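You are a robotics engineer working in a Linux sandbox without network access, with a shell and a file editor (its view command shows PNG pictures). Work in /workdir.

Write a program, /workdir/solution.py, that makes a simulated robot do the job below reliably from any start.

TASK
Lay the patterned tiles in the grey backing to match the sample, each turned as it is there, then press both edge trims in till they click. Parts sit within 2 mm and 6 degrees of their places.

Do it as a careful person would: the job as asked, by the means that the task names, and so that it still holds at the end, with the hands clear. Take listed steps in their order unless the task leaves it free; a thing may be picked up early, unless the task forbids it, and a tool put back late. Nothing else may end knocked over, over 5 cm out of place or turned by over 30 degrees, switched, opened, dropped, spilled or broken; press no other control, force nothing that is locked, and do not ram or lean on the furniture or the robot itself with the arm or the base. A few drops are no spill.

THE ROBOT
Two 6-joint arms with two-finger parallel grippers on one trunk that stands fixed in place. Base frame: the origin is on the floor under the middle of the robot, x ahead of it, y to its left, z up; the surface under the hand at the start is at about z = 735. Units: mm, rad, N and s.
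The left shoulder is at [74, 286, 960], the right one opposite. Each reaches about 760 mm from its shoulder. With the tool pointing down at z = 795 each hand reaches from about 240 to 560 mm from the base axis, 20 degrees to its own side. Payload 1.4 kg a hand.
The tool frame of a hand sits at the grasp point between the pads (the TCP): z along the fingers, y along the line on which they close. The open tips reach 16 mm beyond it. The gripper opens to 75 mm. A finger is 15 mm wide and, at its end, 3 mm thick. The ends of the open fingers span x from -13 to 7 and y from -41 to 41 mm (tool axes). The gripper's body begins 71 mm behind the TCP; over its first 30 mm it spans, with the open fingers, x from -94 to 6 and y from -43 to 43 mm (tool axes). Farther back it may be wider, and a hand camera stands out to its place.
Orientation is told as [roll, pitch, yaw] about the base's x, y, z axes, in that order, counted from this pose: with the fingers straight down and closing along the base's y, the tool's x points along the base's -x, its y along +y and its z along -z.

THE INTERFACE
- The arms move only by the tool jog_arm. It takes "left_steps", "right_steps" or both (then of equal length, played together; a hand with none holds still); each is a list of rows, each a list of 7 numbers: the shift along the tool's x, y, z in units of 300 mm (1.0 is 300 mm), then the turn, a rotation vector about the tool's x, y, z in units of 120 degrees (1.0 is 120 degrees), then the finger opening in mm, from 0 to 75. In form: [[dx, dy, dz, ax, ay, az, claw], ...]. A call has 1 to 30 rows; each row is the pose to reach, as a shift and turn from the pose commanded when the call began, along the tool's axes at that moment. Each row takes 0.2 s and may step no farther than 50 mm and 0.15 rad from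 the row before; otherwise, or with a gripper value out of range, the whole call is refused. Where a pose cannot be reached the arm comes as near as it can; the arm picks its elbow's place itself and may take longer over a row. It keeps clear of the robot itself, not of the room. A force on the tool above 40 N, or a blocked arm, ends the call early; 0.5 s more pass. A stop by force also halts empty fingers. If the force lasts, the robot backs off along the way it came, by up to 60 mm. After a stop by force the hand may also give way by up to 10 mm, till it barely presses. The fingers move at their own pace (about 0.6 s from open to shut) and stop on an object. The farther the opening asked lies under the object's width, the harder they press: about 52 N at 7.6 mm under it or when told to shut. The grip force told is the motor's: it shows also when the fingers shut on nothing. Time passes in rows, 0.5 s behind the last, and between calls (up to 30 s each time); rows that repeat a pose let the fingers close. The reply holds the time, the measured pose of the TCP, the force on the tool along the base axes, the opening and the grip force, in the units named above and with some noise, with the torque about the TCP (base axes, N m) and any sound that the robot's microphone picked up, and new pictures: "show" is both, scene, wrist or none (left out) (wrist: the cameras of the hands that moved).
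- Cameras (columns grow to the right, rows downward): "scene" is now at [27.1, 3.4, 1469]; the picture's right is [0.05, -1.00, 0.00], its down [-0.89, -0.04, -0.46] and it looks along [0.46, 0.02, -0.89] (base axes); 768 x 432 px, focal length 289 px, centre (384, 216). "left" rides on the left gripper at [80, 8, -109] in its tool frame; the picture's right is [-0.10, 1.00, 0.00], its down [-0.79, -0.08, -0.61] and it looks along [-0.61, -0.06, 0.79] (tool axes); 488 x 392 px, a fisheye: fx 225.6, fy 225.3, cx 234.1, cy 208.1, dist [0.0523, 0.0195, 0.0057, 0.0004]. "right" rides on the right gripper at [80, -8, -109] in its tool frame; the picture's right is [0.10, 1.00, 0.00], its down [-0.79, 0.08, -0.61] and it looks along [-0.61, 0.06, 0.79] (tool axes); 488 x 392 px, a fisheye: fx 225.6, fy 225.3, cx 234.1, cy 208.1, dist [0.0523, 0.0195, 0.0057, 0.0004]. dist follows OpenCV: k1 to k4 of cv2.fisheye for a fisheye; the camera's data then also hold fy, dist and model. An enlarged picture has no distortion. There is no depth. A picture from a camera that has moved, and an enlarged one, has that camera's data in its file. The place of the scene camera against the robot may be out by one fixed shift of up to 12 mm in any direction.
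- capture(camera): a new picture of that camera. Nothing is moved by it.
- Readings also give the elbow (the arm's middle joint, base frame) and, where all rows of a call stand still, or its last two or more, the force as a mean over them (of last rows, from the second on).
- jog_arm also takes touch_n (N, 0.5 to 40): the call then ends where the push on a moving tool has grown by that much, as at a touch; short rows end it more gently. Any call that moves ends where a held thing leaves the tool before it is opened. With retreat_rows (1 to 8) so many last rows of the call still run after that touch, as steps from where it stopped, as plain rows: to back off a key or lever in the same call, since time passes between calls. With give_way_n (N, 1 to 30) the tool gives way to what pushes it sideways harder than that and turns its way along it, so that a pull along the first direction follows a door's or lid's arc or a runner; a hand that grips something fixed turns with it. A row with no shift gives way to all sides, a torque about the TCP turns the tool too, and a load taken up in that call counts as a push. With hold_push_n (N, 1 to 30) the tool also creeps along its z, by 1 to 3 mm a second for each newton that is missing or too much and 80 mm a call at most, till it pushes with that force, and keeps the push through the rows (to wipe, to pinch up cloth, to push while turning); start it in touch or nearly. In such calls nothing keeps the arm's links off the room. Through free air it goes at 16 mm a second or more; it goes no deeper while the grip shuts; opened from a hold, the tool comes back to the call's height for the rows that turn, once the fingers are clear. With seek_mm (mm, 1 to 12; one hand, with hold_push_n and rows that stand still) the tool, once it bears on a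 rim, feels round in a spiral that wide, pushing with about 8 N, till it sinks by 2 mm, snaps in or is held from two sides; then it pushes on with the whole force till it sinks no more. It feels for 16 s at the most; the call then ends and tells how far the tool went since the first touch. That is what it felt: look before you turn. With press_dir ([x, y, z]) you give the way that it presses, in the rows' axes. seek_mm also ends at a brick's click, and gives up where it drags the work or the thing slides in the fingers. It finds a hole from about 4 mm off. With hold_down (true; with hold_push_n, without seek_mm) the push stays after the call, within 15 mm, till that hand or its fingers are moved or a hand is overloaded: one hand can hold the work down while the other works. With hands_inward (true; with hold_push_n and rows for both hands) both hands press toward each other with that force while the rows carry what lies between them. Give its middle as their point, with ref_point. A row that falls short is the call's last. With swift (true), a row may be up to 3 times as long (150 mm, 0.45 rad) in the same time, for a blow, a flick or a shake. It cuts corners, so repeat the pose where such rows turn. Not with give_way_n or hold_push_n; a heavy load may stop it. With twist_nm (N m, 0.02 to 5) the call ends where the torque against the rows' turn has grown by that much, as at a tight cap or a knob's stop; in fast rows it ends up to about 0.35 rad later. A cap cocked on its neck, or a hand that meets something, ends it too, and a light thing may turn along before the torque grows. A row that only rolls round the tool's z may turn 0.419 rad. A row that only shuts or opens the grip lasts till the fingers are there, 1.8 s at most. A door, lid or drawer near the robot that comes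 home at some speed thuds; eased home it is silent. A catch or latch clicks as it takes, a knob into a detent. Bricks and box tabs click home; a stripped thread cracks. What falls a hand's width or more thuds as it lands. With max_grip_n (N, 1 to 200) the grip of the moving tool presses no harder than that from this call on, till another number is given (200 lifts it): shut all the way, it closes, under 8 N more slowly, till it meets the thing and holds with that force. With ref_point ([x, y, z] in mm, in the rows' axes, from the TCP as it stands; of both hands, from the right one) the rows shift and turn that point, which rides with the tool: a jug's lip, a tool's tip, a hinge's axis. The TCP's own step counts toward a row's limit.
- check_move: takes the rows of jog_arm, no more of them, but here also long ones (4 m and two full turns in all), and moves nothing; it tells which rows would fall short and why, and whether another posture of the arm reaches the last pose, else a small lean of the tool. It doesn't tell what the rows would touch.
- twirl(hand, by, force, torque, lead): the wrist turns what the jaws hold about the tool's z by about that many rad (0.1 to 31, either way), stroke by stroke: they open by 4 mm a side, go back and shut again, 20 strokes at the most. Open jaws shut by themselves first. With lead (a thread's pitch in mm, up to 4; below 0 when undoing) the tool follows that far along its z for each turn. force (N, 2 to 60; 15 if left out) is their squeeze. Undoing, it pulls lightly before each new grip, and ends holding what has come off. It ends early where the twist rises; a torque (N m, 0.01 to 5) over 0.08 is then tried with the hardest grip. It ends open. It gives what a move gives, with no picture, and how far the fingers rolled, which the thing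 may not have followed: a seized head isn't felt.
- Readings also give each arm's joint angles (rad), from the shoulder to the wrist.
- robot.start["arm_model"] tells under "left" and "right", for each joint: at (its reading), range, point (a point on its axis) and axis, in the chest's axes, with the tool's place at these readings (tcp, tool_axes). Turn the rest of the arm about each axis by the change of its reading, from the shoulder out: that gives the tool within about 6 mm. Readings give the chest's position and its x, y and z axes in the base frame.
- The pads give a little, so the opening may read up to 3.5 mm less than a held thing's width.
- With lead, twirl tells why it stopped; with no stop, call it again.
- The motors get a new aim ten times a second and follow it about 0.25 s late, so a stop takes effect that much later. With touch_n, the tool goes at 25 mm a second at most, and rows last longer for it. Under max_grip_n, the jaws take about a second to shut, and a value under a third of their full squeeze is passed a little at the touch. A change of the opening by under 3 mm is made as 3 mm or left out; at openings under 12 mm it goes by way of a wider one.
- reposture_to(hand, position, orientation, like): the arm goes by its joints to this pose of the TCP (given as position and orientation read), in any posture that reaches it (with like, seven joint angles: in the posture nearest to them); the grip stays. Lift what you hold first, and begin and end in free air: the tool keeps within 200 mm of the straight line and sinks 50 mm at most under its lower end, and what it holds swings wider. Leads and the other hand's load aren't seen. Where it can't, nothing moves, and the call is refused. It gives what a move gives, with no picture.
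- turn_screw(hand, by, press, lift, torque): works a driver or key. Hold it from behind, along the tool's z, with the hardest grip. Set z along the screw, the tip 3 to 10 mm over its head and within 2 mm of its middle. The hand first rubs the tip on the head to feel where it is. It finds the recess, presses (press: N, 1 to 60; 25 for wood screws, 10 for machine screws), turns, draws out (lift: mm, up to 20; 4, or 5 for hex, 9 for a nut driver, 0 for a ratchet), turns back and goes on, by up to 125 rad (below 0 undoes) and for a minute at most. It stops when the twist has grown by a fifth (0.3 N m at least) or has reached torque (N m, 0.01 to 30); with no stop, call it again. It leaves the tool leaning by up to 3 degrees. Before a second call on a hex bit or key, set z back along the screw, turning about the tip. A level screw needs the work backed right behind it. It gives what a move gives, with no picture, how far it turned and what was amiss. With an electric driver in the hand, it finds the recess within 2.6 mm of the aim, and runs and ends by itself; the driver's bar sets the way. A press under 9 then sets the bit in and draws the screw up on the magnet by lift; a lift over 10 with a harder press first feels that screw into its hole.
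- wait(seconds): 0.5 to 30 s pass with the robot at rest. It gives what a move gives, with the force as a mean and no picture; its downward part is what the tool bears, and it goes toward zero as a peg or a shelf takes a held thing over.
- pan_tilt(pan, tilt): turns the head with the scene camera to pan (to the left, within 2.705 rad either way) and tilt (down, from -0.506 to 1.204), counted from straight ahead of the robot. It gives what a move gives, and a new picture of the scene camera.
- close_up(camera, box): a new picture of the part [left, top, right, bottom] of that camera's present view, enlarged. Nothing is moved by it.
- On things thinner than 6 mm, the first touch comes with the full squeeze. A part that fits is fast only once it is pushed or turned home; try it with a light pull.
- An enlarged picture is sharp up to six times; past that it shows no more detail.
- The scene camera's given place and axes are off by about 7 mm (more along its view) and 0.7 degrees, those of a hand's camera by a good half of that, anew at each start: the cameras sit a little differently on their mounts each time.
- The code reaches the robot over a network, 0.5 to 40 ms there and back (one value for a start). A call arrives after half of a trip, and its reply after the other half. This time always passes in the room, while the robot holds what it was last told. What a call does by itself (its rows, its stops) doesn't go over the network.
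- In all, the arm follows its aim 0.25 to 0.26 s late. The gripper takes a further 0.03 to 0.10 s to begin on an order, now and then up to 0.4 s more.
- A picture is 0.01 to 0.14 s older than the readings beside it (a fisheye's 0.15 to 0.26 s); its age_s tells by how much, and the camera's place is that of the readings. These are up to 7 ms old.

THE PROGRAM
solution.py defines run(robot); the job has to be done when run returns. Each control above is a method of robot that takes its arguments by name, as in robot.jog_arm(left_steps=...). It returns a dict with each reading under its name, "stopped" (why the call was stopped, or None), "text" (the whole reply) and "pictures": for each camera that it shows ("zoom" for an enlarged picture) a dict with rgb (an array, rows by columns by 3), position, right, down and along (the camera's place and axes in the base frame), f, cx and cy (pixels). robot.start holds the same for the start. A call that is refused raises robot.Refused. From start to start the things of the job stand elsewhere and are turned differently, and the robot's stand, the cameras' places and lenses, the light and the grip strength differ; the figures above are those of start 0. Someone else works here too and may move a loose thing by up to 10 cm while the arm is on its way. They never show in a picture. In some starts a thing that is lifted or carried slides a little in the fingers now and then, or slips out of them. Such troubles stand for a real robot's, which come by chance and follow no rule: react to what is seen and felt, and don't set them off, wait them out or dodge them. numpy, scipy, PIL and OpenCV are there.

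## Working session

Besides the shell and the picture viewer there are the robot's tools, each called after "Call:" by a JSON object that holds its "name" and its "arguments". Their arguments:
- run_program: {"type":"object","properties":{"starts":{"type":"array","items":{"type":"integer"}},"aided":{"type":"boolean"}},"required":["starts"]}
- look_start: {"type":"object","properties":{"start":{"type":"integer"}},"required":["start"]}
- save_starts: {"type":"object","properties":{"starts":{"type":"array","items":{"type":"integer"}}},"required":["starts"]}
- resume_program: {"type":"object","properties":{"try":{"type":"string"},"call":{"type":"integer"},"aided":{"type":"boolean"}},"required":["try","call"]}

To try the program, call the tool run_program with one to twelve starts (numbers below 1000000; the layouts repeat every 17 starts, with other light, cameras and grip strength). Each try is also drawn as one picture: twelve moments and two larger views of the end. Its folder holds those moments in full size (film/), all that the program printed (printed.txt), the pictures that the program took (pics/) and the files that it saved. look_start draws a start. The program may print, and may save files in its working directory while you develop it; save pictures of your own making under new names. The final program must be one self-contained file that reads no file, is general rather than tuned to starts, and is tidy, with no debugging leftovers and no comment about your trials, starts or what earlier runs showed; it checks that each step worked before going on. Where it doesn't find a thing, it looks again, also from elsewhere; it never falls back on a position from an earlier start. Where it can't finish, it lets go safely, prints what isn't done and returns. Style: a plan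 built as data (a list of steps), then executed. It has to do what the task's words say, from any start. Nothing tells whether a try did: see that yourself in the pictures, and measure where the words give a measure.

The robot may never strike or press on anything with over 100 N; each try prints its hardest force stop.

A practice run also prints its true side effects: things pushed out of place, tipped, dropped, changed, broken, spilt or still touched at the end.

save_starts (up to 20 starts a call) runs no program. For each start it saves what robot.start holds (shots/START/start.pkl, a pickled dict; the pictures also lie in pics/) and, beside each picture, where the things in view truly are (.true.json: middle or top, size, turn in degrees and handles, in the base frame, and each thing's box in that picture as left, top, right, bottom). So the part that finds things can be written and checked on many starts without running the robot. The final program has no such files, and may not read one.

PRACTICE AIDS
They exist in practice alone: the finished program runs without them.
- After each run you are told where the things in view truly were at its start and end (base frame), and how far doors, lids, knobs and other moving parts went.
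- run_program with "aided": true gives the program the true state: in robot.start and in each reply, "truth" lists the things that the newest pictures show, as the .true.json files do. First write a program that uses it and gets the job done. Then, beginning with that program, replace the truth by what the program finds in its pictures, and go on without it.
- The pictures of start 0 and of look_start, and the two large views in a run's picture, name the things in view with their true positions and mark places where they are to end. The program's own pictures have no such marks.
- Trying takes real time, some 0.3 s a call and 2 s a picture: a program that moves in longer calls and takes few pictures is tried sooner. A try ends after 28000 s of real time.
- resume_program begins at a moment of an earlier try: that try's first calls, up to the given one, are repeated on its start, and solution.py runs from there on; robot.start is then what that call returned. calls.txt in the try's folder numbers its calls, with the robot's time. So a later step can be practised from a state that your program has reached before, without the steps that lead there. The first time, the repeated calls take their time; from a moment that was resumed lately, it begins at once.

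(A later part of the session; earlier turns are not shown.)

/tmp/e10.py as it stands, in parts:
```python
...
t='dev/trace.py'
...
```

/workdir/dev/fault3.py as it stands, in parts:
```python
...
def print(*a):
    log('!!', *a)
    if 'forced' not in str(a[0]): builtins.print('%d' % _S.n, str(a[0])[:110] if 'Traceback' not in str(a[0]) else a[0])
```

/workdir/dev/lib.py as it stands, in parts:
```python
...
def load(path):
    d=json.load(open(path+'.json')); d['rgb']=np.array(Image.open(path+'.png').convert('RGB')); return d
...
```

```bash
cd /workdir; python3 - <<'E'
import json,glob
for s in sorted(glob.glob('shots/*'), key=lambda p:int(p.split('/')[1]))[:17]:
    fs=glob.glob(s+'/pics/*scene*.true.json')
    d=json.load(open(fs[0]))
    L=d if isinstance(d,list) else d.get('things',d)
    print(s, [ {k:v for k,v in t.items() if k not in ('box','name','size','handles')} for t in L if 'trim' in json.dumps(t)])
E
sed -n 1,60p solution.py; grep -n "^def \|^class " solution.py | wc -l; tail -120 solution.py
```

```text
shots/0 [{'centre': [270.0, 0.0, 757.0], 'yaw': -74.0, 'tilt': 0, 'foot_top_z': [747.0, 768.0]}, {'centre': [591.0, -30.0, 757.0], 'yaw': -92.0, 'tilt': 0, 'foot_top_z': [747.0, 768.0]}]
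shots/1 [{'centre': [223.0, -37.0, 757.0], 'yaw': -94.0, 'tilt': 0, 'foot_top_z': [747.0, 768.0]}, {'centre': [554.0, -101.0, 757.0], 'yaw': 79.0, 'tilt': 0, 'foot_top_z': [747.0, 768.0]}]
shots/2 [{'centre': [252.0, -24.0, 757.0], 'yaw': -91.0, 'tilt': 0, 'foot_top_z': [747.0, 768.0]}, {'centre': [548.0, 76.0, 757.0], 'yaw': -94.0, 'tilt': 0, 'foot_top_z': [747.0, 768.0]}]
shots/3 [{'centre': [595.0, 125.0, 757.0], 'yaw': -90.0, 'tilt': 0, 'foot_top_z': [747.0, 768.0]}, {'centre': [659.0, 100.0, 757.0], 'yaw': -89.0, 'tilt': 0, 'foot_top_z': [747.0, 768.0]}]
shots/4 [{'centre': [545.0, 25.0, 757.0], 'yaw': -90.0, 'tilt': 0, 'foot_top_z': [747.0, 768.0]}, {'centre': [608.0, -144.0, 757.0], 'yaw': -92.0, 'tilt': 0, 'foot_top_z': [747.0, 768.0]}]
shots/5 [{'centre': [595.0, 25.0, 757.0], 'yaw': -90.0, 'tilt': 0, 'foot_top_z': [747.0, 768.0]}, {'centre': [640.0, 25.0, 757.0], 'yaw': -90.0, 'tilt': 0, 'foot_top_z': [747.0, 768.0]}]
shots/6 [{'centre': [595.0, 125.0, 757.0], 'yaw': -90.0, 'tilt': 0, 'foot_top_z': [747.0, 768.0]}, {'centre': [640.0, 125.0, 757.0], 'yaw': -90.0, 'tilt': 0, 'foot_top_z': [747.0, 768.0]}]
shots/7 [{'centre': [545.0, -25.0, 757.0], 'yaw': -90.0, 'tilt': 0, 'foot_top_z': [747.0, 768.0]}, {'centre': [590.0, -25.0, 757.0], 'yaw': -90.0, 'tilt': 0, 'foot_top_z': [747.0, 768.0]}]
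shots/8 [{'centre': [495.0, 25.0, 757.0], 'yaw': -90.0, 'tilt': 0, 'foot_top_z': [747.0, 768.0]}, {'centre': [540.0, 25.0, 757.0], 'yaw': -90.0, 'tilt': 0, 'foot_top_z': [747.0, 768.0]}]
shots/9 [{'centre': [495.0, 125.0, 757.0], 'yaw': -90.0, 'tilt': 0, 'foot_top_z': [747.0, 768.0]}, {'centre': [540.0, 125.0, 757.0], 'yaw': -90.0, 'tilt': 0, 'foot_top_z': [747.0, 768.0]}]
shots/10 [{'centre': [445.0, 125.0, 757.0], 'yaw': -90.0, 'tilt': 0, 'foot_top_z': [747.0, 768.0]}, {'centre': [490.0, 125.0, 757.0], 'yaw': -90.0, 'tilt': 0, 'foot_top_z': [747.0, 768.0]}]
shots/11 [{'centre': [495.0, 25.0, 757.0], 'yaw': -90.0, 'tilt': 0, 'foot_top_z': [747.0, 768.0]}, {'centre': [540.0, 25.0, 757.0], 'yaw': -90.0, 'tilt': 0, 'foot_top_z': [747.0, 768.0]}]
shots/12 [{'centre': [495.0, 125.0, 757.0], 'yaw': -90.0, 'tilt': 0, 'foot_top_z': [747.0, 768.0]}, {'centre': [540.0, 125.0, 757.0], 'yaw': -90.0, 'tilt': 0, 'foot_top_z': [747.0, 768.0]}]
shots/13 [{'centre': [445.0, 125.0, 757.0], 'yaw': -90.0, 'tilt': 0, 'foot_top_z': [747.0, 768.0]}, {'centre': [490.0, 125.0, 757.0], 'yaw': -90.0, 'tilt': 0, 'foot_top_z': [747.0, 768.0]}]
shots/14 [{'centre': [445.0, 125.0, 757.0], 'yaw': -90.0, 'tilt': 0, 'foot_top_z': [747.0, 768.0]}, {'centre': [490.0, 125.0, 757.0], 'yaw': -90.0, 'tilt': 0, 'foot_top_z': [747.0, 768.0]}]
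shots/15 [{'centre': [445.0, 125.0, 757.0], 'yaw': -90.0, 'tilt': 0, 'foot_top_z': [747.0, 768.0]}, {'centre': [490.0, 125.0, 757.0], 'yaw': -90.0, 'tilt': 0, 'foot_top_z': [747.0, 768.0]}]
shots/16 [{'centre': [445.0, 125.0, 757.0], 'yaw': -90.0, 'tilt': 0, 'foot_top_z': [747.0, 768.0]}, {'centre': [490.0, 125.0, 757.0], 'yaw': -90.0, 'tilt': 0, 'foot_top_z': [747.0, 768.0]}]
"""Lay patterned tiles in a backing as the sample shows, then press in two edge trims.

Every position that matters is measured with the hand cameras, by fitting the
edges of known shapes.  The kit frame sits in the middle of the backing's floor:
x points at the sample, y runs along the rows and z is up.  Units: mm, rad, N.
"""
import itertools
from collections import Counter, namedtuple
from contextlib import contextmanager
from dataclasses import dataclass
from functools import cached_property

import cv2
import numpy as np
from scipy.optimize import linear_sum_assignment
from scipy.sparse.csgraph import dijkstra
from scipy.spatial.transform import Rotation

# ---------------------------------------------------------------- geometry

X, Y, Z = np.eye(3)
DOWN = np.diag([-1.0, 1.0, -1.0])
DEG = np.pi / 180
QUARTER = np.pi / 2


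def turn(vector):
    return cv2.Rodrigues(np.array(vector, float))[0]


def rotvec(rotation):
    return Rotation.from_matrix(rotation).as_rotvec()


def pose(position=(0, 0, 0), rotation=None):
    result = np.eye(4)
    result[:3, 3] = position
    if rotation is not None:
        result[:3, :3] = rotation
    return result


def flat(x, y, z, yaw=0.0):
    return pose((x, y, z), turn(Z * yaw))


def twist(step):
    """The pose of a 6-vector: shift first, rotation vector second."""
    return pose(step[:3], turn(step[3:]))


def untwist(frame):
    return np.r_[frame[:3, 3], rotvec(frame[:3, :3])]


def inv(frame):
    return pose(-frame[:3, :3].T @ frame[:3, 3], frame[:3, :3].T)


def carry(frame, points):
85

    def insert_trim(self, slot):
        """Set a trim in one of the backing's slots and press it down with the hand that holds it."""
        if not (self.load and self.clicked):
            self.fetch_trim(slot)
            self.see_held_trim()
            self.enter_slot(slot)
        arm = self.load.arm
        self.let_go(15)
        self.scene.slotted.add(slot)
        arm.move(raised(arm.tool, 25), pace=8)

    def press_trim(self, slot):
        """Press on the middle of a trim with the shut fingertips, harder than a hand that holds it can."""
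        top = flat(SLOTS[slot], 0, TRIM_RESTING)
        arm, grip = self.reach_for("press the trim", top, TOUCH_GRIPS, 0, PRESSING)
        kit = self.find_backing(arm)
        arm.move(raised(kit @ top @ grip, 4), pace=5)
        arm.settle(raised(kit @ top @ grip, 3), 0.7)
        touch = self.see_backing(arm, kit) @ top @ grip
        arm.settle(raised(touch, 1), 0.7)
        self.push(arm, touch, HARDEST_PUSH)
        arm.move(raised(arm.tool, 20), pace=8)

    def click_trim(self, slot):
        """See to it that a trim has clicked; one that will not is taken up and set in anew."""
        scene = self.scene
        if slot not in scene.slotted:
            self.insert_trim(slot)
        for _ in range(2):
            if not self.clicked:
                self.press_trim(slot)
        if not self.clicked:
            scene.slotted.remove(slot)
            scene.loose.append(Part("trim", scene.resting(scene.kit @ pose(X * SLOTS[slot])), stray=True))
            raise Trouble("the trim did not click")

    @property
    def clicked(self):
        """Whether a click has been heard since the last trim was taken."""
        return any(arm.clicks for arm in self.arms.values())

    def recover(self):
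        """Ease off, see whether the load is still there, and get clear of the board."""
        for arm in (self.arms[side] for side in self.out):
            arm.relax()
            if self.load and self.load.hold is None:
                self.lost, self.load = Loss(self.load.arm.side, self.load.frame), None
            if self.load and self.load.part.kind == "trim" and arm.clicks:
                continue
            if self.load is None:
                arm.grip(min(OPEN, max(arm.opening, arm.gap + 8 * (arm.gap > arm.opening + 2))))
            arm.move(arm.within_reach(raised(arm.tool, max(5.0, 50 + TIP - arm.tool[2, 3]))), pace=8)
        if self.load:
            self.load.setbacks += 1
            self.use(self.load.arm.side)

    def put_back(self):
        """Set down what is still in a hand."""
        if load := self.load:
            self.set_down(self.planner.resting_place(load.arm.side, load.part, load.in_hand))

    def withdraw(self):
        """Take the empty hands away."""
        if self.load:
            self.let_go(OPEN)
        for side in list(self.out):
            self.park(side)


# ---------------------------------------------------------------- the plan

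Step = namedtuple("Step", "title action arguments tries")

PLAN = [
    Step("find the backing with the left camera", Job.locate, ("left",), 2),
    Step("read the sample", Job.read_sample, ("left",), 2),
    Step("survey the left side", Job.survey, ("left",), 3),
    Step("find the backing with the right camera", Job.locate, ("right",), 2),
    Step("survey the right side", Job.survey, ("right",), 3),
    Step("find all parts", Job.find_parts, (), 3),
    *(Step(f"lay the tile in row {row + 1}, column {column + 1}", Job.lay_tile, (5 * row + column,), 10)
      for column in range(5) for row in range(2)),
    Step("check the tiles", Job.check_tiles, (), 6),
    Step("press the near trim into its slot", Job.insert_trim, (0,), 12),
    Step("make the near trim click", Job.click_trim, (0,), 8),
    Step("press the far trim into its slot", Job.insert_trim, (1,), 12),
    Step("make the far trim click", Job.click_trim, (1,), 8),
    Step("check the finished panel", Job.check_tiles, (), 3),
]
GIVING_UP = [Step("get clear", Job.recover, (), 2), Step("put back what is held", Job.put_back, (), 3)]
WITHDRAW = Step("take the hands away", Job.withdraw, (), 4)


def perform(job, step, refused):
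    """Try a step till it works; whether it did."""
    job.planner.tried.clear()
    for attempt in range(step.tries):
        try:
            if attempt:
                job.recover()
            step.action(job, *step.arguments)
            return True
        except (Trouble, refused) as trouble:
            print(f"{step.title}: {trouble}")
    return False


def run(robot):
    job, undone = Job(robot), list(PLAN)
    while undone and perform(job, undone[0], robot.Refused):
        undone.pop(0)
    for step in GIVING_UP if undone else ():
        perform(job, step, robot.Refused)
    if not perform(job, WITHDRAW, robot.Refused):
        undone.append(WITHDRAW)
    if undone:
        print("Not done: " + "; ".join(step.title for step in undone))
    else:
        print("The tiles are laid and both trims have clicked home.")
```

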